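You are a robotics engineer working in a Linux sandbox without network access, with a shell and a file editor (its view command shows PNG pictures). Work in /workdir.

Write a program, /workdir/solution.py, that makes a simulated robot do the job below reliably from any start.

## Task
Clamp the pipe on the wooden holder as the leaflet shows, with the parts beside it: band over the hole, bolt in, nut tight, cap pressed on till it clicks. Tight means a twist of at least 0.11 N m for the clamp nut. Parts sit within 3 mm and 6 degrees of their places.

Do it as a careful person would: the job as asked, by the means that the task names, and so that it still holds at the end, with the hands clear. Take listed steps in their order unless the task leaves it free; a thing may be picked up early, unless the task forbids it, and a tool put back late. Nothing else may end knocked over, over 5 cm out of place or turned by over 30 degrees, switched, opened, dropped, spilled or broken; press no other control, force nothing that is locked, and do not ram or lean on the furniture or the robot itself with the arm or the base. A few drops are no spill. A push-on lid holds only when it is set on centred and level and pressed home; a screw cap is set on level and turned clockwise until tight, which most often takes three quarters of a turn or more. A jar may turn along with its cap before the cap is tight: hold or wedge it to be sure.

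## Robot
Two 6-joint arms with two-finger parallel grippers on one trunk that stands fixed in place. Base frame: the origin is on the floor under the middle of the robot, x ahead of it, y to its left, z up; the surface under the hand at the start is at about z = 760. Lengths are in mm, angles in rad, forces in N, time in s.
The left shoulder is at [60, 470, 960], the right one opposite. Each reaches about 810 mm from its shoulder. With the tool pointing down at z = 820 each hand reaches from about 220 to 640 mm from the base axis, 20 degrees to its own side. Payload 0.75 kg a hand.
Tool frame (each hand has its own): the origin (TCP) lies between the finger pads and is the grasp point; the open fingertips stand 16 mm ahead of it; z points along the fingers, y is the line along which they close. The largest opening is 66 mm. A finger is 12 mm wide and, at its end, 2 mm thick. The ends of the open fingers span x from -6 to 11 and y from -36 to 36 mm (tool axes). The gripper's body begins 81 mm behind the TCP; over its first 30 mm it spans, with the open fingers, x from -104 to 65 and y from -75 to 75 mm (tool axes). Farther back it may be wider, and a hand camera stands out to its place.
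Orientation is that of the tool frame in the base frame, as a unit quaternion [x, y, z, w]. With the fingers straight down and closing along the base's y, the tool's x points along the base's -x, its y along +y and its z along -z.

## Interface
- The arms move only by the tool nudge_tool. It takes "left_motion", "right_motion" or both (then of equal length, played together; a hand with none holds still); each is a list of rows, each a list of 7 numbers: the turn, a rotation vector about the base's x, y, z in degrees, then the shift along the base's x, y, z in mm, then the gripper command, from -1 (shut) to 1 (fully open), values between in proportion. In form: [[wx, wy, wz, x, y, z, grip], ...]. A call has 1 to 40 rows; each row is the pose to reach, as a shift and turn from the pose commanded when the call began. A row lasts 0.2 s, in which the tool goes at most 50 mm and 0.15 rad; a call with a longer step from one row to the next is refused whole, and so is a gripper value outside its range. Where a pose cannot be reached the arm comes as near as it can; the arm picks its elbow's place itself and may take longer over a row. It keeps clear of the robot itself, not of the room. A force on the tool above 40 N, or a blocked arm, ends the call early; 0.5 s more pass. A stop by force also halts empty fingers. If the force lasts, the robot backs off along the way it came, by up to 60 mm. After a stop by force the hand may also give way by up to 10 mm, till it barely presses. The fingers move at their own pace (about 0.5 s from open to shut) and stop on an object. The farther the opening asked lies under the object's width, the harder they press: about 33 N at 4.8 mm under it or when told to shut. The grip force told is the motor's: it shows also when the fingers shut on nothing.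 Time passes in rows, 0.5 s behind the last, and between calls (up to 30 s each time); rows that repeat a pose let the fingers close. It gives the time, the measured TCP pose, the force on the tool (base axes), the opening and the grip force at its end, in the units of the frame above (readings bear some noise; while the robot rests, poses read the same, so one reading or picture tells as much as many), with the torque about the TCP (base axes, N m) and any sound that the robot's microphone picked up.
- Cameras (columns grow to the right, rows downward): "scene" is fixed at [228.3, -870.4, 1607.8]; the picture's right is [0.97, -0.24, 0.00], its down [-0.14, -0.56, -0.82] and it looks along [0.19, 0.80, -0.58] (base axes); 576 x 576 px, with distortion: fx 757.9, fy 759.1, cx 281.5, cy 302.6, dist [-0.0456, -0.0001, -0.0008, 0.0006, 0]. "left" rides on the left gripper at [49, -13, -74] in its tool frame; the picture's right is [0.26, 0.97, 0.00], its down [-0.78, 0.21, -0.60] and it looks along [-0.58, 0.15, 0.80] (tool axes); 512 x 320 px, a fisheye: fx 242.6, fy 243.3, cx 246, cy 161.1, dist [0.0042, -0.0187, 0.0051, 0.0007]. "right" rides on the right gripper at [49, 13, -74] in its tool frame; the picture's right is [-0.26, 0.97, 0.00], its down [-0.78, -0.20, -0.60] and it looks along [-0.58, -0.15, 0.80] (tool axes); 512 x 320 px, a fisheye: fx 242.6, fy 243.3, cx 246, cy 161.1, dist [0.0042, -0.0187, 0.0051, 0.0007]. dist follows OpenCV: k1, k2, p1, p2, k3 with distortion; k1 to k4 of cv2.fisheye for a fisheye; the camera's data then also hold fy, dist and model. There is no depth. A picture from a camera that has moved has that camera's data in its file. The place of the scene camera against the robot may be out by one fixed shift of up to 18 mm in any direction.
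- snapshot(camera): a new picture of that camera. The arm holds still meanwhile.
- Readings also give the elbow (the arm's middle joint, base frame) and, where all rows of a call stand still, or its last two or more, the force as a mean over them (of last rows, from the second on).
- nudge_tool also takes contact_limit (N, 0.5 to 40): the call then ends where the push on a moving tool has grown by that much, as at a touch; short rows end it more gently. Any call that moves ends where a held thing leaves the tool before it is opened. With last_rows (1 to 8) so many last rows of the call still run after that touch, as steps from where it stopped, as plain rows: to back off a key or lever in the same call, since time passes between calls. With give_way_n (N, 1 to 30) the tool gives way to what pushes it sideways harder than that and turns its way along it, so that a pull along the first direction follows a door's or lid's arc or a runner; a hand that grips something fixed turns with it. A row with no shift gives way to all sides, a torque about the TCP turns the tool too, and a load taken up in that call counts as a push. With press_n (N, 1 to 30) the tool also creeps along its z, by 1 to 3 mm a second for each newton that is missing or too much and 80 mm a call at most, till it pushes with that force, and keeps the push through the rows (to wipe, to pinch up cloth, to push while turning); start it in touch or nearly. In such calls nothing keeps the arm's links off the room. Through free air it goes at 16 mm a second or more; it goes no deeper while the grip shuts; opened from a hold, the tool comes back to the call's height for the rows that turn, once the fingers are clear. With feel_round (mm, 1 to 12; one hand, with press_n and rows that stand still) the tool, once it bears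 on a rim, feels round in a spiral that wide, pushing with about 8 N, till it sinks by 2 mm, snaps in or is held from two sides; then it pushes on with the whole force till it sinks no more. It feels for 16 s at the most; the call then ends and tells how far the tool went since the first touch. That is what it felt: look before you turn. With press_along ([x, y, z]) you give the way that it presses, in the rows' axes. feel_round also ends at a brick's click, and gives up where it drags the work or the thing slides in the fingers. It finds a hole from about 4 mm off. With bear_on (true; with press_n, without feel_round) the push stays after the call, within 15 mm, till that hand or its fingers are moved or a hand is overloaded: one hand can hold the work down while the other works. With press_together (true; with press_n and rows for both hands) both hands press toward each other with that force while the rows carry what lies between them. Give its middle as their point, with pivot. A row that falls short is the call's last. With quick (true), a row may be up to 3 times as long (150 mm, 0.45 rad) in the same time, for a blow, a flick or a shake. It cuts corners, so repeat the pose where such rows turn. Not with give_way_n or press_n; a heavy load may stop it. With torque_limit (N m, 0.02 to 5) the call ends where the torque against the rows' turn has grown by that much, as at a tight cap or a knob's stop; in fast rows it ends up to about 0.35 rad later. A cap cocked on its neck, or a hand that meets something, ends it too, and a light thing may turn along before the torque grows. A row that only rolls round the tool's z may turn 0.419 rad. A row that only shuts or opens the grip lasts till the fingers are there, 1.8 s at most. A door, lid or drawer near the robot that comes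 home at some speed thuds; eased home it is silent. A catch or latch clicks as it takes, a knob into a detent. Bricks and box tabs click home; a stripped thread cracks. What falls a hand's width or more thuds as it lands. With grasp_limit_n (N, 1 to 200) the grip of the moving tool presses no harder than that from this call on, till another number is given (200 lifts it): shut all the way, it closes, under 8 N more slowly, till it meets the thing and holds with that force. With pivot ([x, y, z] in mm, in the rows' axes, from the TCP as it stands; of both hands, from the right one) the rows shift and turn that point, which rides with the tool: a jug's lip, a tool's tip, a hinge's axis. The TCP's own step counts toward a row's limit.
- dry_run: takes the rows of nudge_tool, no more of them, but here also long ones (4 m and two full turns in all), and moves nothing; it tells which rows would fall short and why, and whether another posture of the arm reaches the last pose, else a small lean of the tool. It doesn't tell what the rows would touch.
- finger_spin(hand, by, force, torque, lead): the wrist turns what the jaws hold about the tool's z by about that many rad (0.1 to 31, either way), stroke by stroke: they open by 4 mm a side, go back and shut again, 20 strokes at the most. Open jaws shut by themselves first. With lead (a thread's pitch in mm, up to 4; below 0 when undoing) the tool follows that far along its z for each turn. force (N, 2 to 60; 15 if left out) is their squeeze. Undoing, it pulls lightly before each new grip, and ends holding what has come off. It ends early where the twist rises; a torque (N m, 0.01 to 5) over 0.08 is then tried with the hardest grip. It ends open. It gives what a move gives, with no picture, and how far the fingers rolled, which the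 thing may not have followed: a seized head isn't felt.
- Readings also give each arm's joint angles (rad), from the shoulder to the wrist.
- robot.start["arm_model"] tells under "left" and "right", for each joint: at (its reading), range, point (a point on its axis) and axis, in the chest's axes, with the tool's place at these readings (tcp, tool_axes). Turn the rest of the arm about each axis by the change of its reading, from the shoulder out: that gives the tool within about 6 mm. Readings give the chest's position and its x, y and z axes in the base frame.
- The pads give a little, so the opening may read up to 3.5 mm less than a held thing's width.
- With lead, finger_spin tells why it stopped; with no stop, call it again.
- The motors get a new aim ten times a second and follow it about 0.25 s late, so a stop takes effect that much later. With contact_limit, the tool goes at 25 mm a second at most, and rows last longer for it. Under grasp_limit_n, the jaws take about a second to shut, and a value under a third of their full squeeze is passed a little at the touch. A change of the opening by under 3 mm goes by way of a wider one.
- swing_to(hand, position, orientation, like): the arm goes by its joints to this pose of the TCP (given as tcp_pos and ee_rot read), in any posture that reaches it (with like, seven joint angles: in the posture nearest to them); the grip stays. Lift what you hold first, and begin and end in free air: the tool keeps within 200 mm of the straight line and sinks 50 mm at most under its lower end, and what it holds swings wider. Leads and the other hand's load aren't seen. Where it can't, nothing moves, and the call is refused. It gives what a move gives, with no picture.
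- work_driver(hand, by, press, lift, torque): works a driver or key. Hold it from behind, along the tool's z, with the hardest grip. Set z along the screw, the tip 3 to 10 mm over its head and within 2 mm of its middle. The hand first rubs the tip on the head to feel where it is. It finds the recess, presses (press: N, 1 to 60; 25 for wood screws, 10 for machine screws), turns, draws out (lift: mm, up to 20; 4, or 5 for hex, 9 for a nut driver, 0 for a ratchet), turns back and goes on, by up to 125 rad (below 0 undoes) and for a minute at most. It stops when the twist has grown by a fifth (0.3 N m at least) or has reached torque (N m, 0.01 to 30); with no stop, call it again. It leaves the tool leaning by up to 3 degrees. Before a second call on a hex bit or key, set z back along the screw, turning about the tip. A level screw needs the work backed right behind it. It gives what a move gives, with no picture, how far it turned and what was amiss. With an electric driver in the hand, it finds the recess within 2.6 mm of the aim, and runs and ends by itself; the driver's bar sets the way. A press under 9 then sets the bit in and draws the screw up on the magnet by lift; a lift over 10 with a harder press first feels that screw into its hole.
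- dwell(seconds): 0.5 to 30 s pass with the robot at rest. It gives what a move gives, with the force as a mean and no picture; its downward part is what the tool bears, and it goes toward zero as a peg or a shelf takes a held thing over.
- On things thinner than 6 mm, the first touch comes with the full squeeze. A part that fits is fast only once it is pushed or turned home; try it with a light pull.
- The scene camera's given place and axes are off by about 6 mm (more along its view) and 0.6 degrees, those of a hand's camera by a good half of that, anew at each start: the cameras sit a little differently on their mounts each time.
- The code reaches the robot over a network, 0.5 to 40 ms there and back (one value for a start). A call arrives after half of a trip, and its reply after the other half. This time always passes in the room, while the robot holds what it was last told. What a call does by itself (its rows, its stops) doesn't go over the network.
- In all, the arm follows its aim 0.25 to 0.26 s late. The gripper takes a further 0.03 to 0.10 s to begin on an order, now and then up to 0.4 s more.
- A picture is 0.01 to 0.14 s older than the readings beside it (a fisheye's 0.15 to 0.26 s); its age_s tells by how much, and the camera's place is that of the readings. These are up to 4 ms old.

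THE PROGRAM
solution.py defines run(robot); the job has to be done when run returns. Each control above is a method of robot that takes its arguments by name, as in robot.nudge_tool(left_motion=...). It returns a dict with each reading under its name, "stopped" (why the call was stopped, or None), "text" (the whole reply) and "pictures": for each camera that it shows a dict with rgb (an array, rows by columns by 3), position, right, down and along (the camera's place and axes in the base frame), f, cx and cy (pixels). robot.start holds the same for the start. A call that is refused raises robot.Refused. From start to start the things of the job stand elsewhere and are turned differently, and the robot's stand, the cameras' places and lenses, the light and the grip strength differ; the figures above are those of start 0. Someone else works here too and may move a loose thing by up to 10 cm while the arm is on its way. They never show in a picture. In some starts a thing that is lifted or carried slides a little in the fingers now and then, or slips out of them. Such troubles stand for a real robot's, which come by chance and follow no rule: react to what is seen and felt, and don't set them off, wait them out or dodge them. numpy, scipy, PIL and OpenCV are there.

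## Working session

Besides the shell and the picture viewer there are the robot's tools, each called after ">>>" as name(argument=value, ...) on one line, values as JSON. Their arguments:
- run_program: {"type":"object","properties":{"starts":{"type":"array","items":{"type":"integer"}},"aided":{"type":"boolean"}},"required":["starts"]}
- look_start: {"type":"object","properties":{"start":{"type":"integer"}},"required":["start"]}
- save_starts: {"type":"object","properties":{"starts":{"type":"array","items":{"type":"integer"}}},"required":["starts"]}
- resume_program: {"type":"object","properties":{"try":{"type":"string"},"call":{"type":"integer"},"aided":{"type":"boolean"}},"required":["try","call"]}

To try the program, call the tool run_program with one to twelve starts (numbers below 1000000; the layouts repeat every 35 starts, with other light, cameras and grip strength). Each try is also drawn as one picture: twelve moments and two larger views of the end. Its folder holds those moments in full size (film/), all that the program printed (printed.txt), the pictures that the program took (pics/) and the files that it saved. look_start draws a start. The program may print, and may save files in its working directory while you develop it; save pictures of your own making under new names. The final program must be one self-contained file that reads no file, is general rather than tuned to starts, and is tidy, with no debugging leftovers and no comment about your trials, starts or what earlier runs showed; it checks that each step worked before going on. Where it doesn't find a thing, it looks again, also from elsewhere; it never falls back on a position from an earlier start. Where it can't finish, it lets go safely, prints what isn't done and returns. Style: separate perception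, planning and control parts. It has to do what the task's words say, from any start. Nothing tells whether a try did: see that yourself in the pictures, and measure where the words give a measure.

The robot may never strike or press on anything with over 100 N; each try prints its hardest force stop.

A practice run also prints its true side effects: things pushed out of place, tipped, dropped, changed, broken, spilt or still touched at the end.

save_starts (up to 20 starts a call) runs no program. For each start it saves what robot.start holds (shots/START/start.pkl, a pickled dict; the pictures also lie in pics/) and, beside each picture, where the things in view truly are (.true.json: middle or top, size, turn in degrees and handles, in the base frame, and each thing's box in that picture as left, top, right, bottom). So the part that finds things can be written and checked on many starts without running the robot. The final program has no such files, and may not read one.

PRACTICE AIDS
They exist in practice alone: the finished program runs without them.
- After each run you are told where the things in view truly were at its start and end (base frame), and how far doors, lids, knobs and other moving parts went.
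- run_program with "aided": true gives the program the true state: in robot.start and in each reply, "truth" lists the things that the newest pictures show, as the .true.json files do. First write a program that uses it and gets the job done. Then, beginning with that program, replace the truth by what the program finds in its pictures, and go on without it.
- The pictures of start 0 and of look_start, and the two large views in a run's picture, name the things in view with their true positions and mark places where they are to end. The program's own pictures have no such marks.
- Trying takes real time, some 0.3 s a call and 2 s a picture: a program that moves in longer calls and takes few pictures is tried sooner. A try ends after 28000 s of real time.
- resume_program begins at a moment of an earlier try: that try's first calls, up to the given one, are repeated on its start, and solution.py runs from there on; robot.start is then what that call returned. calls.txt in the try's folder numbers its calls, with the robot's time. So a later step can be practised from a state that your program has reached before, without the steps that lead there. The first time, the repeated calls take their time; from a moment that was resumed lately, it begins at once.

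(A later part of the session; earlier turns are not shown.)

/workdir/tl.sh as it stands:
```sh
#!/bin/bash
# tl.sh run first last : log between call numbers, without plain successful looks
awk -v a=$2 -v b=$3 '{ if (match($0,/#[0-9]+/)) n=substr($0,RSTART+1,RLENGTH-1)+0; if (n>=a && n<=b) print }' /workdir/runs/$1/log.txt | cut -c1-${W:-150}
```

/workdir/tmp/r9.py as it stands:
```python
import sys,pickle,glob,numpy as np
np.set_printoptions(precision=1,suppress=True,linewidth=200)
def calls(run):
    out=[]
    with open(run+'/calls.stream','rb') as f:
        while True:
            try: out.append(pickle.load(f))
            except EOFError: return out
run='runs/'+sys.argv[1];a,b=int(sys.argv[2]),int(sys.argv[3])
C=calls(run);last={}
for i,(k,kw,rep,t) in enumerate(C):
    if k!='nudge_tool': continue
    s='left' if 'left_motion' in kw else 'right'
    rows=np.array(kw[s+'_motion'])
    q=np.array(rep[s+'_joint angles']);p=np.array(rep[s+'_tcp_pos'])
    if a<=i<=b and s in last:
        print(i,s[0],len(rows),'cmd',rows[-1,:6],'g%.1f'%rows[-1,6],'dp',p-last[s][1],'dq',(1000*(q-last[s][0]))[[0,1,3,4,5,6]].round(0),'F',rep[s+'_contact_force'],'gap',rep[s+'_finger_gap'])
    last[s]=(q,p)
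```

```bash
cd /workdir && cat src/i_grasp.py src/m_handling.py
```

```text
# ======================================================================================
# Planning: how each part is held, and which arm does the work
# ======================================================================================

DETOUR = 3.0       # what setting a part down on the way is held to cost
BOLT_GRIP = 23.8   # the fingertips end this far up the bolt, so that they pass over the upper lug
BOLT_PAD = np.array([2.5, 0, TIP_Z])
NUT_PAD = np.array([2.8, 0, TIP_Z - 2.2])   # the middle of the pads' ends; off it, a twisted nut creeps out


class Grasp:
    """The tool's pose in a part's frame, given by the point of the pads that meets a spot."""

    def __init__(self, spot, rot, pad, width, cost, works=True):
        self.at, self.cost, self.works = pose(spot - rot @ pad, rot), cost, works
        self.width, self.opening = width, width + 14


def band_grasps():
    for end, lean, roll, flip in itertools.product((-1, 1), (0, 12, 24, 34), (-11, -3, 6), (-1, 1)):
        rot = turn(-Y * roll * DEG) @ turn(-X * end * lean * DEG) @ turn(Z * flip * np.pi / 2) @ DOWN
        yield Grasp(Y * end * 23, rot, (1.5, 0, 10.5), 31.5,
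                    ((lean - 20) / 25) ** 2 + ((roll + 8) / 16) ** 2 + 0.5 * (flip != end))
    for lean in (20, 32, 42):
        yield Grasp(X * -23, turn(-Y * lean * DEG) @ DOWN, (2, 0, 11), 29.2, 6, works=False)


def bolt_grasps():
    for yaw, lean in itertools.product((0, 22, 45, 68), (0, 7, 14, 21)):
        rot = turn(Z * yaw * DEG) @ turn(-Y * lean * DEG) @ DOWN
        yield Grasp(Z * BOLT_GRIP, rot, BOLT_PAD, 8.7, (lean / 9) ** 2 + 0.3 * (yaw > 0))
    for yaw, lean in itertools.product((0, -17, 17), (50, 60, 80, 101, 120, -80, -101, -120)):
        rot = turn(Z * yaw * DEG) @ turn(-Y * lean * DEG) @ DOWN
        yield Grasp(Z * 18, rot, (2.5, 0, TIP_Z - (2 if yaw else 3)), 8.7, 8 if yaw else 5, works=False)


def nut_grasps():
    for lean in (0, 4, 8, 12, 22, 32):
        yield Grasp(Z * 5, turn(-Y * lean * DEG) @ DOWN, (2.5, 0, TIP_Z - 3.2), 14.0,
                    (lean / 5) ** 2 if lean < 20 else 4, works=lean < 20)
    for askew, lean in itertools.product((-20, 20), (0, 12)):
        yield Grasp(Z * 5, turn(Z * askew * DEG) @ turn(-Y * lean * DEG) @ DOWN,
                    (2.5, 0, TIP_Z - 3.2), 15.0, 5, works=False)
    for lean in (48, 53):   # across its corners, to lay down a nut that stands on its side
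        yield Grasp(Z * 5, turn(Z * np.pi / 2) @ turn(-Y * lean * DEG) @ DOWN, (4.5, 0, TIP_Z - 2.2), 15.2, 12,
                    works=False)


def cap_grasps():
    for lean in (-140, -105, -90, -70, -50, -40, -30, -22, 0, 22, 30, 38, 50, 70, 90, 105):
        yield Grasp(Z * (17 if abs(lean) < 60 else 15), turn(Y * lean * DEG) @ DOWN, (1.5, 0, 8), 33.0,
                    min(((abs(lean) - 25) / 20) ** 2, 2.5), works=abs(lean) < 120)


def turns(count):
    return np.array([spin(Z, 2 * np.pi * k / count) for k in range(count)])


GRASPS = {'band': list(band_grasps()), 'bolt': list(bolt_grasps()), 'nut': list(nut_grasps()),
          'cap': list(cap_grasps())}
ALIKE = {'band': turns(1), 'bolt': turns(4), 'cap': turns(24),
         'nut': np.vstack([turns(6), pose(NUT_H * Z) @ spin(X, np.pi) @ turns(6)])}
ALIKE_AT_WORK = dict(ALIKE, nut=turns(24))
NOSES = {'band': 13, 'cap': 19}   # by how many degrees a mouth is tipped down to be hooked over the pipe
WORK = {   # where each part goes on the holder, from the start of its way to its place
    'band': [on_pipe('band', -12, 2, NOSES['band']), pose((0, -60, PIPE_Z)), ON_PIPE],
    'bolt': [pose(p) for p in ((-64, -40, 45), (-45, -40, 41), (-40, 28, 42), (BOLT_X, 0, BOLT_Z))],
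    'nut': [pose((BOLT_X, 0, z)) for z in (BOLT_Z + BOLT_H + 8, NUT_SEAT)],
    'cap': [on_pipe('cap', -12, 2, NOSES['cap']), on_pipe('cap', CAP_DEPTH)],
}


class Chooser:
    """Chooses arms, grasps, and places on the table where a part can be taken anew."""

    def __init__(self, belief, planner):
        self.belief, self.planner = belief, planner
        self.bare = None   # tells how far places are from anything but bare table

    def strain(self, side, tools):
        """How awkward poses are for an arm: stretched, twisted, or out of reach."""
        q = solve(side, tools)
        waist, shoulder, elbow, twist, wrist, roll = np.moveaxis(q, -1, 0)
        cost = (twist / 1.2) ** 2 + ((roll - 0.5 * waist) / 2.2) ** 2 + sum(
            np.maximum(0, over) ** 2 for over in ((shoulder - 0.95) / 0.1, (1.0 - elbow) / 0.3, (0.6 - wrist) / 0.15))
        beyond = np.maximum(0, -joint_room(q))
        return np.where(beyond > 0.08, np.inf, cost + 150 * beyond)

    def best_turn(self, side, name, grasp, places, alike, ignore):
        """The (cost, turn) of the part that suits the arm best at all of these places."""
        tools = np.asarray(places)[None] @ alike[:, None] @ grasp.at
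        costs = self.strain(side, tools).max(1)
        costs[self.planner.height(side, tools, grasp.opening).min(1) < 1.5] = np.inf
        best = (np.inf, None)
        for i in np.argsort(costs):
            if costs[i] >= best[0]:
                break
            room = self.planner.room(side, tools[i], grasp.opening, (name, 'arm', *ignore)).min()
            if room > -2.5:
                crowding = (max(0, 14 - room) / 7) ** 2 + 3 * max(0, 2 - room)
                best = min(best, (costs[i] + crowding, alike[i]), key=lambda b: b[0])
        return best

    def at_work(self, side, name, grasp):
        if not grasp.works:
            return np.inf, None
        ignore = ('band', 'bolt', 'holder') if name in ('bolt', 'nut') else ()
        return self.best_turn(side, name, grasp, self.belief.at('holder') @ WORK[name],
                              ALIKE_AT_WORK[name], ignore)

    def at_rest(self, side, name, grasp, at):
        return self.best_turn(side, name, grasp, [at, pose(30 * Z) @ at], ALIKE[name], ())

    def free_spots(self, name):
        """Places on bare table with room all round, and what their crowding costs."""
        holder = self.belief.at('holder')[:3, 3]
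        spots = holder + [(x, y, 0) for x in range(-180, 121, 30) for y in range(-360, 151, 30)]
        things = self.planner.obstacles('left', (name, 'arm'))
        things = things[things[:, 2] < TABLE_Z + 70]
        size = np.linalg.norm(BULK[name][:, :2], axis=1).max() + 8
        room = (np.linalg.norm(spots[:, None, :2] - things[:, :2], axis=2) - things[:, 3]).min(1) - size
        bare = self.bare(spots[:, :2])
        crowding = (np.maximum(0, np.array([60 - room, 55 - bare]) / 25) ** 2).sum(0) + 8 * (room < 20)
        free = (room > 20 - 0.4 * size) & (bare > size)
        return spots[free, :2], crowding[free]

    def rough_costs(self, side, name, grasp, spots):
        """The strain of a hold for each resting pose on each spot, whatever may be near."""
        tools = np.array(resting_poses(name, 0, 0))[:, None] @ ALIKE[name] @ grasp.at
        costs = np.full((len(tools), len(spots)), np.inf)
        for way, alike in np.argwhere(self.planner.height(side, tools, grasp.opening) > 1.5):
            placed = np.tile(tools[way, alike], (len(spots), 1, 1))
            placed[:, :2, 3] += spots
            costs[way] = np.minimum(costs[way], self.strain(side, placed))
        return costs.T.ravel()

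    def as_held(self, side, name, width):
        at = self.belief.at(side, name)
        return Grasp(at[:3, 3], at[:3, :3], np.zeros(3), width, 0)

    def turn_at_work(self, side, name, grasp):
        """How a held part is best turned at its place; None if it sits badly in the fingers."""
        held = self.as_held(side, name, grasp.width)
        if name == 'bolt' and not -1.6 < apply(held.at, BOLT_PAD)[2] - BOLT_GRIP < 3.6:
            return None
        turn_of_part = self.at_work(side, name, held)[1]
        off = twist_of(inverse(grasp.at) @ held.at)
        if turn_of_part is None and np.linalg.norm(off[:3]) < 5 and np.linalg.norm(off[3:]) < 10 * DEG:
            return self.at_work(side, name, grasp)[1]
        return turn_of_part

    def turn_as_mounted(self, name):
        """How a part that is on the holder already is turned against its place."""
        rot = WORK[name][-1][:3, :3].T @ self.belief.at(name, 'holder')[:3, :3]
        return max(ALIKE_AT_WORK[name], key=lambda alike: np.sum(alike[:3, :3] * rot))

    def free_place(self, side, name, width):
        """A pose on bare table at which a hand can set down the part that it holds, or None."""
        grasp, (spots, crowding) = self.as_held(side, name, width), self.free_spots(name)
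        poses = [at for spot in spots for at in resting_poses(name, *spot)]
        if not poses:
            return None
        unusual = [4 * (way > 0) for way, (_, count) in enumerate(RESTS[name]) for _ in range(count)]
        costs = self.rough_costs(side, name, grasp, spots) + np.add.outer(crowding, unusual).ravel()
        for i in np.argsort(costs)[:40]:
            cost, alike = self.at_rest(side, name, grasp, poses[i])
            if np.isfinite(cost):
                return poses[i] @ alike
        return None

    def plan(self, name, direct=False):
        """(side, grasp, turn, stop); stop is a pose to set the part down at first, or None."""
        holds = [(side, name, grasp) for side in SIDES for grasp in GRASPS[name]]
        takes = [self.at_rest(*hold, self.belief.at(name)) for hold in holds]
        own = np.array([hold[2].cost for hold in holds])
        first = np.array([cost for cost, _ in takes]) + 0.3 * own
        last = np.array([self.at_work(*hold)[0] for hold in holds]) + 0.7 * own
        best, stop = (first + last).argmin(), None
        total = first[best] + last[best]
        if not direct and not total < first.min() + last.min() + DETOUR:
            total, best, stop = self.detour(holds, first, last, own)
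        if np.isfinite(total):
            return holds[best][0], holds[best][2], takes[best][1], stop

    def detour(self, holds, first, last, own):
        """The cheapest chain of holds with up to two stops; its links are checked as needed."""
        name = holds[0][1]
        spots, crowding = self.free_spots(name)
        poses = [at for spot in spots for at in resting_poses(name, *spot)]
        if not poses:
            return (first + last).min(), (first + last).argmin(), None
        costs = np.array([self.rough_costs(*hold, spots) for hold in holds])
        extra, checked = DETOUR + np.repeat(crowding, len(poses) // len(spots)), {}
        unsure = np.full(costs.shape, 0.02)   # unchecked links get dearer, so that the search comes to an end
        for _ in range(300):
            to_go, chains = last, [[] for _ in holds]
            for _ in range(2):
                taking = costs + (to_go + 0.3 * own)[:, None]
                taker = taking.argmin(0)
                laying = 0.6 * costs + taking.min(0) + extra
                chains = [[(hold, at), (taker[at], at)] + chains[taker[at]]
                          if laying[hold, at] < to_go[hold] else chains[hold]
                          for hold, at in enumerate(laying.argmin(1))]
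                to_go = np.minimum(to_go, laying.min(1))
            best = (first + to_go).argmin()
            unchecked = [link for link in chains[best] if link not in checked]
            if not unchecked:
                links = chains[best][:1]
                return first[best] + to_go[best], best, next((poses[k[1]] @ checked[k] for k in links), None)
            for link in unchecked:
                costs[link], checked[link] = self.at_rest(*holds[link[0]], poses[link[1]])
                unsure[link] = 0
            costs += unsure
        return (first + last).min(), (first + last).argmin(), None

# ======================================================================================
# Control: moving, taking and setting down
# ======================================================================================

SURE = {'band': 0.3, 'bolt': 0.37, 'nut': 0.36, 'cap': 0.34}   # the support that leaves no doubt of a part
CLEAR, FAINT = 0.8, 0.6   # the shares of it that a part has in fair light, and in shade or glare


class Hands:
    """Both arms with their cameras, and what they do with any part."""

    def __init__(self, robot):
        self.robot, self.belief = robot, Belief()
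        self.arms = {side: Arm(robot, self.belief, side) for side in SIDES}
        for side in SIDES:
            self.arms[side].partner = self.arms[other_side(side)]
        self.eyes = Eyes(robot, self.belief, self.arms)
        self.planner = Planner(self.belief, self.arms)
        self.chooser = Chooser(self.belief, self.planner)

    def go(self, side, goal):
        if not self.arms[side].follow(self.planner.route(side, goal), rest=2):
            raise Trouble(f'the {side} arm was stopped on its way')

    def park(self, side):
        home = pose((290, 340 if side == 'left' else -330, 1040), DOWN)
        if np.linalg.norm(self.arms[side].miss(home)[:3]) > 40:
            self.go(side, home)

    def make_way(self, side, tools):
        """Books these poses for an arm, and parks the other one if it is near them."""
        other = other_side(side)
        self.planner.booked = {side: list(self.belief.joints_for(side, tools)), other: []}
        if self.planner.room(other, self.arms[other].tool, ignore=BULK)[0] < 30:
            self.park(other)

    def view(self, side, point, distance, **way):
        """Brings a camera to where it sees a point; tells whether there is such a place."""
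        if self.arms[side].gap < OPEN_GAP - 8:
            self.arms[side].set_gap(OPEN_GAP, 1)
        goal = self.planner.view(side, point, distance, **way)
        if goal is not None:
            self.go(side, goal)
        return goal is not None

    def sure(self, name):
        """The support that leaves no doubt of a loose part; less of a lying bolt's shape is known."""
        return SURE[name] * (0.8 if name == 'bolt' and self.belief.at(name)[2, 2] < 0.5 else 1)

    def sight(self, side, name, share):
        """Takes aim at a part; tells whether it is still there."""
        picture = self.eyes.picture(side)
        if name not in self.belief.mounted:
            return self.eyes.see(picture, name, share * self.sure(name))
        return self.eyes.see(picture, 'holder') + self.eyes.see(picture, name)

    def pick(self, side, name, grasp, share):
        """Closes a hand on a part; tells whether the part was still there."""
        arm, belief = self.arms[side], self.belief

        def goal(back=0.0):
            return pose(0.5 * back * Z) @ belief.at(name) @ grasp.at @ pose(-0.5 * back * Z)

        self.make_way(side, [goal(70), goal()])
        arm.set_gap(grasp.opening + 12, 1)
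        self.go(side, goal(70))
        for back in (28, 10):
            if not self.sight(side, name, share):
                self.back_off(side)
                return False
            arm.line(goal(back), 12, rest=1)
        arm.set_gap(grasp.opening, 1)
        self.sight(side, name, share)
        arm.settle(goal(8), (1.5, 1.5, 4))
        arm.step(goal(1), (1, 1, 2), pace=3, rest=1)
        arm.settle(goal(), (1.4, 1.4, 1.0), tries=5)
        if abs(arm.set_gap(0, 3) + 0.5 - grasp.width) > 3:
            arm.set_gap(grasp.opening)
            self.back_off(side)
            return False
        arm.holding = name
        belief.hang(name, side)
        belief.loosen(name, spread(1.0, 2.0))
        return True

    def lift(self, side):
        arm = self.arms[side]
        arm.line(pose(35 * Z) @ arm.tool, 9, rest=2)
        self.check_hold(side)

    def check_hold(self, side):
        self.eyes.see_held([self.eyes.picture(side)], self.arms[side].holding)

    def let_go(self, side, opening):
        arm = self.arms[side]
        arm.relax()
        self.belief.loosen(arm.unhand(), spread(0.8, 2.0))
        arm.set_gap(opening)

    def back_off(self, side, way=45.0):
        arm = self.arms[side]
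        arm.line(pose(0.5 * way * Z) @ arm.tool @ pose(-0.5 * way * Z), 8, rest=1)

    def held_at(self, side, at):
        """The tool's pose that brings the held part to a pose."""
        return at @ self.belief.at(side, self.arms[side].holding)

    def put_down(self, side, at):
        arm, name = self.arms[side], self.arms[side].holding
        self.make_way(side, [self.held_at(side, at)])
        self.go(side, self.held_at(side, pose(25 * Z) @ at))
        self.check_hold(side)
        arm.line(self.held_at(side, pose(7 * Z) @ at), 6, rest=1)
        arm.settle(self.held_at(side, pose(6 * Z) @ at), 3)
        for _ in range(3):
            above = self.belief.at(name)[2, 3] - at[2, 3]
            if above < 0.3:
                break
            arm.line(pose(-(above + 2) * Z) @ arm.tool, 2, touching=True, rest=1)
        self.let_go(side, arm.gap + 14)
        self.eyes.on_table(name, pose(np.r_[self.belief.at(name)[:2, 3], at[2, 3]], at[:3, :3]), 2, 3)
        self.back_off(side)

    def lay_aside(self, side):
        """Sets down what a hand holds wherever there is room."""
        name = self.arms[side].holding
        at = self.chooser.free_place(side, name, self.arms[side].gap)
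        if at is None:
            raise Trouble(f'there is no place to set the {name} down')
        self.put_down(side, at)
```

```bash
cd /workdir && ./py tmp/r9.py 030_start148 146 152; echo; ./py tmp/r9.py 030_start148 169 172; echo; ./py tmp/r9.py 030_start148 214 219; echo;  ./py tmp/r9.py 030_start148 237 241; W=150 ./tl.sh 030_start148 146 151;  W=150 ./tl.sh 030_start148 214 219
```

```text
146 l 1 cmd [ 0.7  0.5 -0.4 -1.1  0.9 -9.5] g-0.3 dp [-0.3 -0.4 -4.8] dq [ 0.  9. -2.  3. -4. -5.] F [-5.8, 7.8, 1.3] gap 22.8
147 l 1 cmd [-0.7 -0.4  0.5  1.2 -1.8  6.5] g-0.3 dp [-0.2 -0.9 -0.1] dq [ 0.  0. -1.  4. -3.  0.] F [-1.9, 2.0, -0.8] gap 22.8
148 l 3 cmd [  0.8   0.6  -0.   -1.1   1.6 -13.6] g-0.3 dp [-0.7  1.1 -6.6] dq [ 0. 12.  0.  0. -2.  0.] F [-7.7, 9.9, 1.6] gap 22.8
149 l 1 cmd [-0.7 -0.5 -0.   1.2 -1.8  7. ] g-0.3 dp [ 0.8 -0.3  0.2] dq [ 0.  0.  0. -4. -3.  0.] F [-4.6, 6.3, -0.1] gap 22.8
150 l 1 cmd [ 0.  -0.   0.  -0.  -0.   0.2] g-0.3 dp [ 0.1 -0.2  0.1] dq [0. 0. 0. 0. 0. 0.] F [-4.3, 6.1, -0.4] gap 22.8
151 l 3 cmd [ 0.1  0.2 -0.3 -0.7  0.4  0.1] g-1.0 dp [0.4 0.4 1.8] dq [ 0. -2. -2.  0.  5.  0.] F [-5.1, 6.2, -0.4] gap 0.1
152 l 2 cmd [0.  0.  0.  0.3 0.4 1.8] g-0.3 dp [-0.2 -0.8  0.2] dq [ 0.  0.  0.  4. -4.  0.] F [0.0, 1.2, -1.7] gap 23.2

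169 l 4 cmd [  1.1   0.9  -0.5  -2.1   2.2 -17.2] g-0.3 dp [ 0.5 -2.2 -5.9] dq [  0.  10.   1.   3. -21.  -5.] F [0.4, -1.7, 2.6] gap 22.8
170 l 1 cmd [-0.6 -0.5  0.3  0.2  0.1  5.4] g-0.3 dp [-0.5  0.4 -0.2] dq [0. 0. 0. 2. 3. 0.] F [1.2, -2.3, 0.8] gap 22.8
171 l 1 cmd [ 0.3  0.2  0.1 -1.   1.5 -1.8] g-0.3 dp [-1.3  1.7 -3.4] dq [ 0.  0. 11.  0. -7.  0.] F [4.7, -6.2, -0.5] gap 22.8
172 l 3 cmd [-0.6 -0.3 -0.1  1.4 -3.2  3.4] g-1.0 dp [-0.2 -0.6  1.3] dq [ 0.  0. -2.  3.  4.  0.] F [-1.4, 1.6, 1.5] gap 7.6

214 l 5 cmd [  0.8   0.7   0.6  -1.3   1.7 -16. ] g-0.3 dp [ 0.4  0.  -9.1] dq [  0.  19.   0.   0. -16.   6.] F [-2.4, 3.0, 2.2] gap 23.2
215 l 1 cmd [-0.6 -0.4  0.   1.2 -1.4  6.9] g-0.3 dp [0.  0.3 0.1] dq [ 0.  0.  0. -3.  4.  0.] F [2.9, -3.8, -1.7] gap 23.2
216 l 1 cmd [-0.  -0.   0.   0.  -0.3  0.2] g-0.3 dp [ 0.2 -0.4  0. ] dq [ 0.  0.  0.  2. -4.  0.] F [3.9, -4.5, -0.7] gap 23.2
217 l 1 cmd [ 0.   0.  -0.  -0.   0.3 -0.1] g-0.3 dp [-0.1  0.   0. ] dq [0. 0. 0. 0. 0. 0.] F [2.6, -4.3, -0.5] gap 23.2
218 l 1 cmd [ 0. -0. -0. -0. -0. -0.] g-0.3 dp [0.  0.1 0. ] dq [0. 0. 0. 0. 0. 0.] F [1.9, -2.3, -1.2] gap 23.2
219 l 3 cmd [ 0.  -0.  -0.5 -0.   0.  -0. ] g-1.0 dp [0.1 0.8 1.9] dq [ 0. -5.  0. -2.  5.  0.] F [-1.3, 1.5, -0.8] gap 0.1

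237 l 1 cmd [ 0.6  0.3  0.6 -0.1  1.5 -9. ] g-0.3 dp [ 0.7 -0.5 -2.2] dq [ 0.  6.  0. -3. -9.  3.] F [-2.8, 4.0, 1.7] gap 23.0
238 l 4 cmd [ 0.2  0.1 -0.   0.  -0.1 -7.1] g-0.3 dp [-0.9  1.6 -8. ] dq [ 0. 17.  0. -2. -3.  4.] F [-5.0, 6.3, 1.7] gap 23.0
239 l 1 cmd [-0.6 -0.5  0.   1.3 -1.6  5.8] g-0.3 dp [ 1.2 -0.7  0.5] dq [ 0.  0. -3. -4. -2.  0.] F [-2.5, 3.0, -0.1] gap 23.0
240 l 3 cmd [ 0.3  0.2 -0.6 -0.5  0.5  0.4] g-1.0 dp [-0.4  0.1  0.2] dq [ 0.  0.  0.  0.  4. -4.] F [-2.2, 2.5, 0.5] gap 7.8
241 l 6 cmd [-0.6 -0.6 -0.1  1.  -1.3 44.1] g-1.0 dp [-0.1 -0.2 35.1] dq [  0. -56. -32.   0.  90.  -3.] F [1.1, 0.7, -4.4] gap 7.8
  #147 settle l True n2 q2 1.01 (-1.5 -0.1 -2.0)(0.0 0.7 -0.0) F(-2 2 -1)
  #148 step l (-2.3 1.1 -1.5)(0.5 1.0 -0.0) F(-8 10 2) tip(-93.3 -45.8 24.0)
  #150 settle l True n2 q2 1.01 (-1.3 0.7 -0.2)(0.4 0.7 -0.1) F(-4 6 -0)
  #151 set_gap l 0.1 f 19.5
  #214 step l (-0.2 -0.3 0.2)(0.1 0.4 -0.3) F(-2 3 2) tip(-93.0 31.8 25.7)
  #218 settle l True n4 q2 1.45 (-0.0 -0.3 1.3)(0.1 0.3 -0.4) F(2 -2 -1)
  #219 set_gap l 0.1 f 19.0
```

```bash
cd /workdir && cat src/f_eyes.py src/d_kinematics.py
```

```text
# ======================================================================================
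# Perception: looking at things with the hands' cameras
# ======================================================================================


class Eyes:
    """Takes pictures and brings what they show into the belief."""

    def __init__(self, robot, belief, arms):
        self.robot, self.belief, self.arms = robot, belief, arms
        self.necks = 0.0   # the votes of all pictures on the turn of the standing bolt's neck

    def picture(self, side, data=None):
        """A picture of a hand's camera; open fingers in it show how the camera is mounted."""
        data = data or self.robot.snapshot(camera=side)['pictures'][side]
        picture, camera, gap = Picture(data), side + ' camera', self.arms[side].gap
        picture.side, picture.camera = side, camera
        if gap > 20 and not self.arms[side].holding:
            fit = locate(picture, finger_edges(gap), self.belief.at(side, camera),
                         self.belief.doubt(side, camera) + spread(0.3, 0.1), tries=600, keep=1)
            if fit.support > 0.5:
                self.belief.learn(camera, side, fit.at, 0.3 * fit.info, 0.3 * fit.pull)
        picture.forget_maps()
        mask_fingers(picture, self.belief.at(camera, side), gap)
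        picture.joints = self.belief.joints[side]
        return picture

    def in_the_way(self, picture, name):
        """(pose, solids) of all that may hide a thing, in the camera's frame."""
        belief, hand = self.belief, other_side(picture.side)
        return [(belief.at(other, picture.camera), solids) for other, solids in
                [*SHAPES.items(), (hand, hand_solids(self.arms[hand].gap))]
                if other != name and other in belief.known]

    def fit(self, picture, name, slack=0.0):
        at = self.belief.at(name, picture.camera)
        doubt = 1.5 * self.belief.doubt(name, picture.camera) + FIT_ERROR + slack
        return locate(picture, SHAPES[name], at, doubt, seen_from(at, self.in_the_way(picture, name)),
                      tries=1000, keep=2)

    def see(self, picture, name, least=0.25, slack=0.0):
        """Looks for a thing where it is believed to be; tells how surely it was there, or 0."""
        fit = self.fit(picture, name, slack)
        if fit.support < least or fit.count < 20:
            return 0.0
        self.belief.loosen(name, slack)
        self.belief.learn(picture.camera, name, fit.at, fit.info, fit.pull)
        if name == 'bolt' and self.belief.parents[name] == 'holder':
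            self.read_neck(picture)
        return fit.support

    def see_held(self, pictures, name, in_plain_view=True):
        """Sees how a part sits in the fingers, in which it may have slid or swung."""
        self.belief.loosen(name, spread(0.3, 1.0))
        if not any([self.see(picture, name) for picture in pictures]) and in_plain_view:
            any(self.see(picture, name, 0.35, spread(2.5, 1 if name == 'nut' else 8)) for picture in pictures)
        self.centre_in_fingers(name)

    def allow_swing(self, name):
        """A held part that has met something may have swung between the pads."""
        pads = inverse(self.belief.values[name]) @ pose(10 * Z)
        self.belief.loosen(name, carried(pads, spread((0.5, 0, 0.5), 8 * Y)))

    def centre_in_fingers(self, name):
        """The pads keep a round part's axis midway between them, more exactly than a picture shows."""
        at = self.belief.values[name]
        axis = at[:3, 1 if name == 'band' else 2]
        grip = at[:3, 3] + axis * (axis @ (12 * Z - at[:3, 3]))
        if abs(axis[1]) < 0.15 and abs(grip[1]) < 5:
            centred = pose(grip * (1, 0, 1), turn(np.cross(axis, axis * (1, 0, 1))))
            self.belief.values[name] = centred @ pose(-grip) @ at

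    def read_neck(self, picture):
        at = self.belief.at('bolt', 'holder')
        if at[2, 2] > 0.9:
            self.necks += neck_scores(picture, self.belief.at('holder', picture.camera) @ pose(at[:3, 3]))
            self.belief.reframe('bolt', spin(Z, wrap(NECK_TURNS[self.necks.argmax()] - yaw_of(at), np.pi / 2)))

    def mouth_vote(self, picture):
        """Above zero if the cap's open end, which is darker inside its rim, is the one that it is thought to be."""
        at = self.belief.at('cap', picture.camera)
        facing = unit(inverse(at)[:3, 3] - CAP_SIDE / 2 * Z)[2]
        pixels = picture.project(apply(at, np.array([circle(0, 0, CAP_SIDE * (facing > 0), r, 16) for r in (9, 15)])))
        if abs(facing) < 0.3 or picture.shows(pixels).mean() < 0.8:
            return 0.0
        inside, rim = np.median(picture.sample(picture.light, pixels), 1)
        return facing * np.clip(inside / rim - 1.04 + 0.21 * abs(facing), -0.1, 0.06)

    def discover(self, picture, name, guesses, cov, least):
        """The pose of a large thing near one of many guesses, or None; all in the base frame."""
        camera = self.belief.at(picture.camera)
        guesses = [at for at in inverse(camera) @ guesses
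                   if picture.shows(picture.project(apply(at, BULK[name][:, :3]))).mean() > 0.2]
        fits = best_fits(picture, SHAPES[name], guesses, cov, self.in_the_way(picture, name), 3)
        return camera @ fits[0].at if fits and fits[0].support > least and fits[0].count > 45 else None

    def stand(self, picture, name, at, cov):
        """Takes in a thing that was newly found standing at a pose."""
        self.belief.put(name, None, at, cov)
        self.see(picture, name)

    def find_holder(self, picture):
        guesses = [pose((x, y, TABLE_Z)) for x in range(420, 601, 60) for y in range(-60, 321, 60)]
        at = self.discover(picture, 'holder', guesses, spread((22, 22, 6), (2, 2, 5)), 0.36)
        if at is not None:
            self.stand(picture, 'holder', upright(at), spread((100, 100, 0.3), (0.01, 0.01, 10)))

    def find_leaflet(self, picture):
        guesses = [self.belief.at('holder') @ pose((x, y, 0)) @ spin(Z, yaw * DEG)
                   for x in (130, 180) for y in range(-80, 161, 60) for yaw in (-16, 0, 16)]
        at = self.discover(picture, 'leaflet', guesses, spread((16, 20, 3), (1, 1, 5)), 0.38)
        if at is not None:
            self.stand(picture, 'leaflet', upright(at), spread((15, 15, 0.3), (0.1, 0.1, 3)))

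    def on_table(self, name, at, shift, degrees):
        """A part rests on the table at about this pose."""
        self.belief.put(name, 'holder', self.belief.at(None, 'holder') @ at, sliding(at, shift, degrees))
        if name == 'bolt':
            self.necks = 0.0

    def find_flats(self, picture):
        """Finds how the nut is turned, whatever was thought of that before."""
        at = self.belief.at('nut', picture.camera)
        cov = 1.5 * self.belief.doubt('nut', picture.camera)
        cov[5], cov[:, 5] = 0, 0
        guesses = [at @ spin(Z, angle * DEG) for angle in (-30, -15, 0, 15)]
        fit = best_fits(picture, NUT, guesses, cov + spread(0.3, (0, 0, 6)),
                        self.in_the_way(picture, 'nut'), 4)[0]
        self.belief.reframe('nut', spin(Z, yaw_of(inverse(at) @ fit.at)))
        self.belief.loosen('nut', spread(0, (0, 0, 4)))

    # ---- parts on the holder, which can move in few ways only ----

    def band_on_pipe(self, y, roll):
        """The band hangs on the pipe, along which it slides and round which it rolls."""
        self.belief.put('band', 'holder', hanging(y, roll), spread((0.15, 1, 0.15), (0.2, 2, 0.3)))

    def bolt_in_slot(self, x):
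        """The bolt stands on the block, with its neck in the band's slot."""
        band = self.belief.at('band', 'holder')
        self.belief.put('bolt', 'band', inverse(band) @ pose((np.clip(x, -48, BOLT_X + 0.5), band[1, 3], BOLT_Z)),
                        spread((0.6, 0.4, 0.3), 0.7))

    def nut_on_bolt(self, height, yaw):
        """The nut is on the bolt's thread, at this height and turn."""
        self.belief.put('nut', 'bolt', pose((height - BOLT_Z) * Z) @ spin(Z, yaw),
                        spread((0.3, 0.3, 0.7), (0.5, 0.5, 4)))

    def best_place(self, pictures, name, places, shifts, costs=0.0):
        """Of some places on the holder, each moved by each shift, the one that suits the pictures."""
        scores = -np.asarray(costs)
        for picture in pictures:
            holder, others = self.belief.at('holder', picture.camera), self.in_the_way(picture, name)
            scores = scores + [scan(picture, SHAPES[name], at, shifts @ holder[:3, :3].T, seen_from(at, others))
                               for at in holder @ np.array(places)]
        place, shift = np.unravel_index(scores.argmax(), scores.shape)
        return pose(shifts[shift]) @ places[place]

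    def confirm(self, pictures, name):
        return max(self.see(picture, name, 0.15) for picture in pictures)

    def find_band_on_pipe(self, pictures):
        y = np.clip(self.belief.at('band', 'holder')[1, 3], -90, 10)
        for _ in range(2):
            shifts = np.arange(-45, min(46, 34 - y))
            at = self.best_place(pictures, 'band', [hanging(y, roll) for roll in np.arange(-35, 23, 2.5)],
                                 np.outer(shifts, Y), 0.008 * np.abs(shifts))
            y, before = at[1, 3], y
            if abs(y - before) < 12:
                break
        self.band_on_pipe(y, roll_of(at))
        return self.confirm(pictures, 'band')

    def find_bolt_in_slot(self, pictures):
        """Besides the bolt itself, it counts that its head keeps the band's lugs from drooping."""
        raised = np.clip(roll_of(self.belief.at('band', 'holder')) - DROOP / 2, -4, 2.5)
        y = self.belief.at('band', 'holder')[1, 3]
        places = [pose((x, y, BOLT_Z)) for x in np.arange(BOLT_X + 0.5, -48, -0.5)]
        self.bolt_in_slot(self.best_place(pictures, 'bolt', places, np.outer((-0.5, 0, 0.5), Y))[0, 3])
        return self.confirm(pictures, 'bolt') + 0.03 * raised

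    def find_nut_on_bolt(self, pictures, heights=np.linspace(NUT_SEAT, THREAD_START, 6), cost_of_shift=0.04):
        x, y, _ = self.belief.at('bolt', 'holder')[:3, 3]
        places = [pose((x, y, z)) @ spin(Z, yaw * DEG) for z in heights for yaw in range(0, 60, 10)]
        shifts = np.arange(BOLT_X + 0.5, -46, -0.5) - x
        at = self.best_place(pictures, 'nut', places, np.outer(shifts, X), cost_of_shift * np.abs(shifts))
        self.bolt_in_slot(at[0, 3])
        self.nut_on_bolt(at[2, 3], yaw_of(at))
        return self.confirm(pictures, 'nut')

    def find_cap_on_pipe(self, pictures):
        at = self.best_place(pictures, 'cap', [on_pipe('cap', 12)], np.outer(np.arange(-8, 9, 0.5), Y))
        self.belief.put('cap', 'holder', at, spread((0.4, 0.4, 0.7), 1))
        return self.confirm(pictures, 'cap')

    def find_mounted(self, pictures, name):
        """Finds a part on the holder; tells how surely it is there."""
        return {'band': self.find_band_on_pipe, 'bolt': self.find_bolt_in_slot,
                'nut': self.find_nut_on_bolt, 'cap': self.find_cap_on_pipe}[name](pictures)


def hanging(y, roll):
    return pose((0, y, BAND_Z)) @ spin(Y, roll * DEG)


def upright(at):
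    return pose((*at[:2, 3], TABLE_Z), turn(Z * yaw_of(at)))


def roll_of(band):
    """By how many degrees the band's lugs are raised."""
    return np.arctan2(band[0, 2], band[2, 2]) / DEG


NECK_TURNS = np.arange(-45, 45) * DEG


def neck_scores(picture, at):
    """How well each turn of the square neck suits the lines where its faces meet the bolt's head."""
    eye = inverse(at)[:3, 3]
    step = 0.5 * np.linalg.norm(eye) / picture.focal[0]
    angles = (NECK_TURNS[:, None] + np.arange(4) * np.pi / 2).ravel()
    faces = np.c_[np.cos(angles), np.sin(angles), 0 * angles][:, None, None]
    off, along = np.linspace(-0.8, 0.8, 9), np.linspace(-4.3, 4.3, 15)
    points = 5 * Z + faces * (4.6 + off)[:, None, None] + np.cross(Z, faces) * along[:, None]
    outer, inner = (picture.project(apply(at, points + s * faces)) for s in (step, -step))
    change = (picture.sample(picture.features, outer) - picture.sample(picture.features, inner)) \
        * (1, 2, 1) * (picture.shows(outer) & picture.shows(inner))[..., None]
    lines = (np.linalg.norm(change.mean(2), axis=-1) * (1 - 0.3 * off ** 2)).max(1).reshape(-1, 4)
    facing = np.maximum(faces @ unit(eye * (1, 1, 0)), 0).reshape(-1, 4)
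    return (lines * facing).sum(1) / facing.sum(1)

# ======================================================================================
# Geometry of the arms
# ======================================================================================

SIDES = ('left', 'right')
SHOULDERS = {'left': np.array([60.0, 470, 960]), 'right': np.array([60.0, -470, 960])}
UPPER_ARM, FOREARM, HAND = np.array([59.55, 0, 300]), 300.0, 199.7
STRAIGHTEST = 0.42   # the elbow is never told to go straighter
JOINT_LOW = np.array([-2.9, -1.7, 0.53, -2.2, 0.15, -2.95])
JOINT_HIGH = np.array([2.9, 1.195, 2.75, 2.2, 2.1, 2.95])
DOWN = np.diag([-1.0, 1.0, -1.0])


def other_side(side):
    return SIDES[1 - SIDES.index(side)]


def joints_of(side, reply):
    """The six joint angles of a reply, signed alike for both arms."""
    q = np.array(reply[side + '_joint angles'], float)[[0, 1, 3, 4, 5, 6]]
    return q * (-1, 1, 1, -1, 1, -1) if side == 'left' else q


def chain(side, q):
    """The tool's pose, the joints' places, and each joint's motion as (shift, turn) columns."""
    at, rot, places, axes = SHOULDERS[side], np.eye(3), [], []
    for angle, axis, link in zip(q, (Z, Y, Y, Z, Y, Z),
                                 (0 * Z, UPPER_ARM, FOREARM * Z, 0 * Z, 0 * Z, HAND * Z)):
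        places.append(at)
        axes.append(rot @ axis)
        rot = rot @ turn(axis * angle)
        at = at + rot @ link
    return pose(at, rot), np.array(places), np.hstack([np.cross(places, axes), axes]).T


def forward(side, q):
    return chain(side, q)[0]


def solve(side, tools):
    """Joint angles for one tool pose or a stack of them; beyond reach, the nearest."""
    tools = np.asarray(tools)
    rot = tools[..., :3, :3]
    x, y, z = np.moveaxis(tools[..., :3, 3] - HAND * rot[..., 2] - SHOULDERS[side], -1, 0)
    waist, out = np.arctan2(y, x), np.hypot(x, y)
    upper, skewed = np.linalg.norm(UPPER_ARM), np.arctan2(UPPER_ARM[0], UPPER_ARM[2])
    bend = np.arccos(np.clip((out ** 2 + z ** 2 - upper ** 2 - FOREARM ** 2)
                             / (2 * upper * FOREARM), -1, np.cos(STRAIGHTEST - skewed)))
    lean = np.arctan2(out, z) - np.arctan2(FOREARM * np.sin(bend), upper + FOREARM * np.cos(bend))
    c, s, cw, sw = np.cos(lean + bend), np.sin(lean + bend), np.cos(waist), np.sin(waist)
    forearm = np.array([[cw * c, sw * c, -s], [-sw, cw, 0 * c], [cw * s, sw * s, c]])
    m = np.moveaxis(forearm, (0, 1), (-2, -1)) @ rot
    return np.stack([waist, lean - skewed, bend + skewed, np.arctan2(m[..., 1, 2], m[..., 0, 2]),
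                     np.arccos(np.clip(m[..., 2, 2], -1, 1)),
                     np.arctan2(m[..., 2, 1], -m[..., 2, 0])], -1)


def heading_of(tool):
    """How far a downward hand is turned from DOWN, counterclockwise."""
    return np.arctan2(-tool[0, 1], tool[1, 1])


def joint_room(q):
    """How far the nearest joint is from the end of its useful range; below 0 out of reach."""
    return np.minimum(q - JOINT_LOW, JOINT_HIGH - q).min(-1)
```

```bash
cd /workdir && cat show.py | head -70; SC=2 COLS=2 ./py show.py runs/030_start148 236,242,247,248
```

```text
"""python3 show.py rundir [first last | n1,n2] [scale] [zoom name]"""
from dev import *
import sys
def stream(f):
    with open(f,'rb') as h:
        while True:
            try: yield pickle.load(h)
            except (EOFError,pickle.UnpicklingError): return
def loadrun(d,keep=lambda r:True):
    if os.path.exists(d+'/pics.stream'):
        R={}
        for x in stream(d+'/pics.stream'):
            if x['kind']=='pic':
                if keep(x): x['data']['rgb']=cv2.imdecode(x['data']['rgb'],1);x['after']=x['before'];x['fits']={};R[x['key']]=x
            elif x['key'] in R: r=R[x['key']];r['after']=x['after'];r['fits'][x['name']]=x['fit']
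        R=list(R.values())
    else: R=pickle.load(open(d+'/pics.pkl','rb'))
    for r in R:
        for k in('before','after'):
            b=Belief();b.__dict__.update(r[k]);r[k]=b
            if b.cov is None: b.cov=np.zeros((6*len(b.slots),)*2)
    return R
def recpic(r):
    p=Picture(r['data']);p.camera=r['side']+' camera';mask_fingers(p,r['before'].at(p.camera,r['side']),r['gap']);return p
def items(r,names=None,which='after'):
    B=r[which];cam=r['side']+' camera';N=[n for n in SHAPES if n in B.known]
    return [(SHAPES[n],B.at(n,cam),[(B.at(o,n),SHAPES[o]) for o in N if o!=n],(0,0,255) if n!='holder' else (255,0,0)) for n in (names or r['fits']) if n in N]
if __name__=='__main__':
    R=loadrun(sys.argv[1]);sel=sys.argv[2];zoom=sys.argv[3] if len(sys.argv)>3 else None
    if '-' in sel: a,b=map(int,sel.split('-'));R=[r for r in R if a<=r['no']<=b]
    else: R=[r for r in R if r['no'] in list(map(int,sel.split(',')))]
    ims=[];raw=os.environ.get('RAW');sc=float(os.environ.get('SC',3 if zoom else 1))
    for r in R:
        p=recpic(r);it=[] if raw else items(r)
        if zoom:
            c=p.project(apply(r['after'].at(zoom.split(':')[0],p.camera),eval(zoom.split(':')[1]) if ':' in zoom else [0,0,0]))
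            ims.append(draw(p,it,sc,c,(400,320),'%d %s'%(r['no'],r['side'])))
        else: ims.append(draw(p,it,sc,label='%d %s'%(r['no'],r['side'])))
    sheet(ims,min(len(ims),int(os.environ.get('COLS',4 if zoom else 3))))
```

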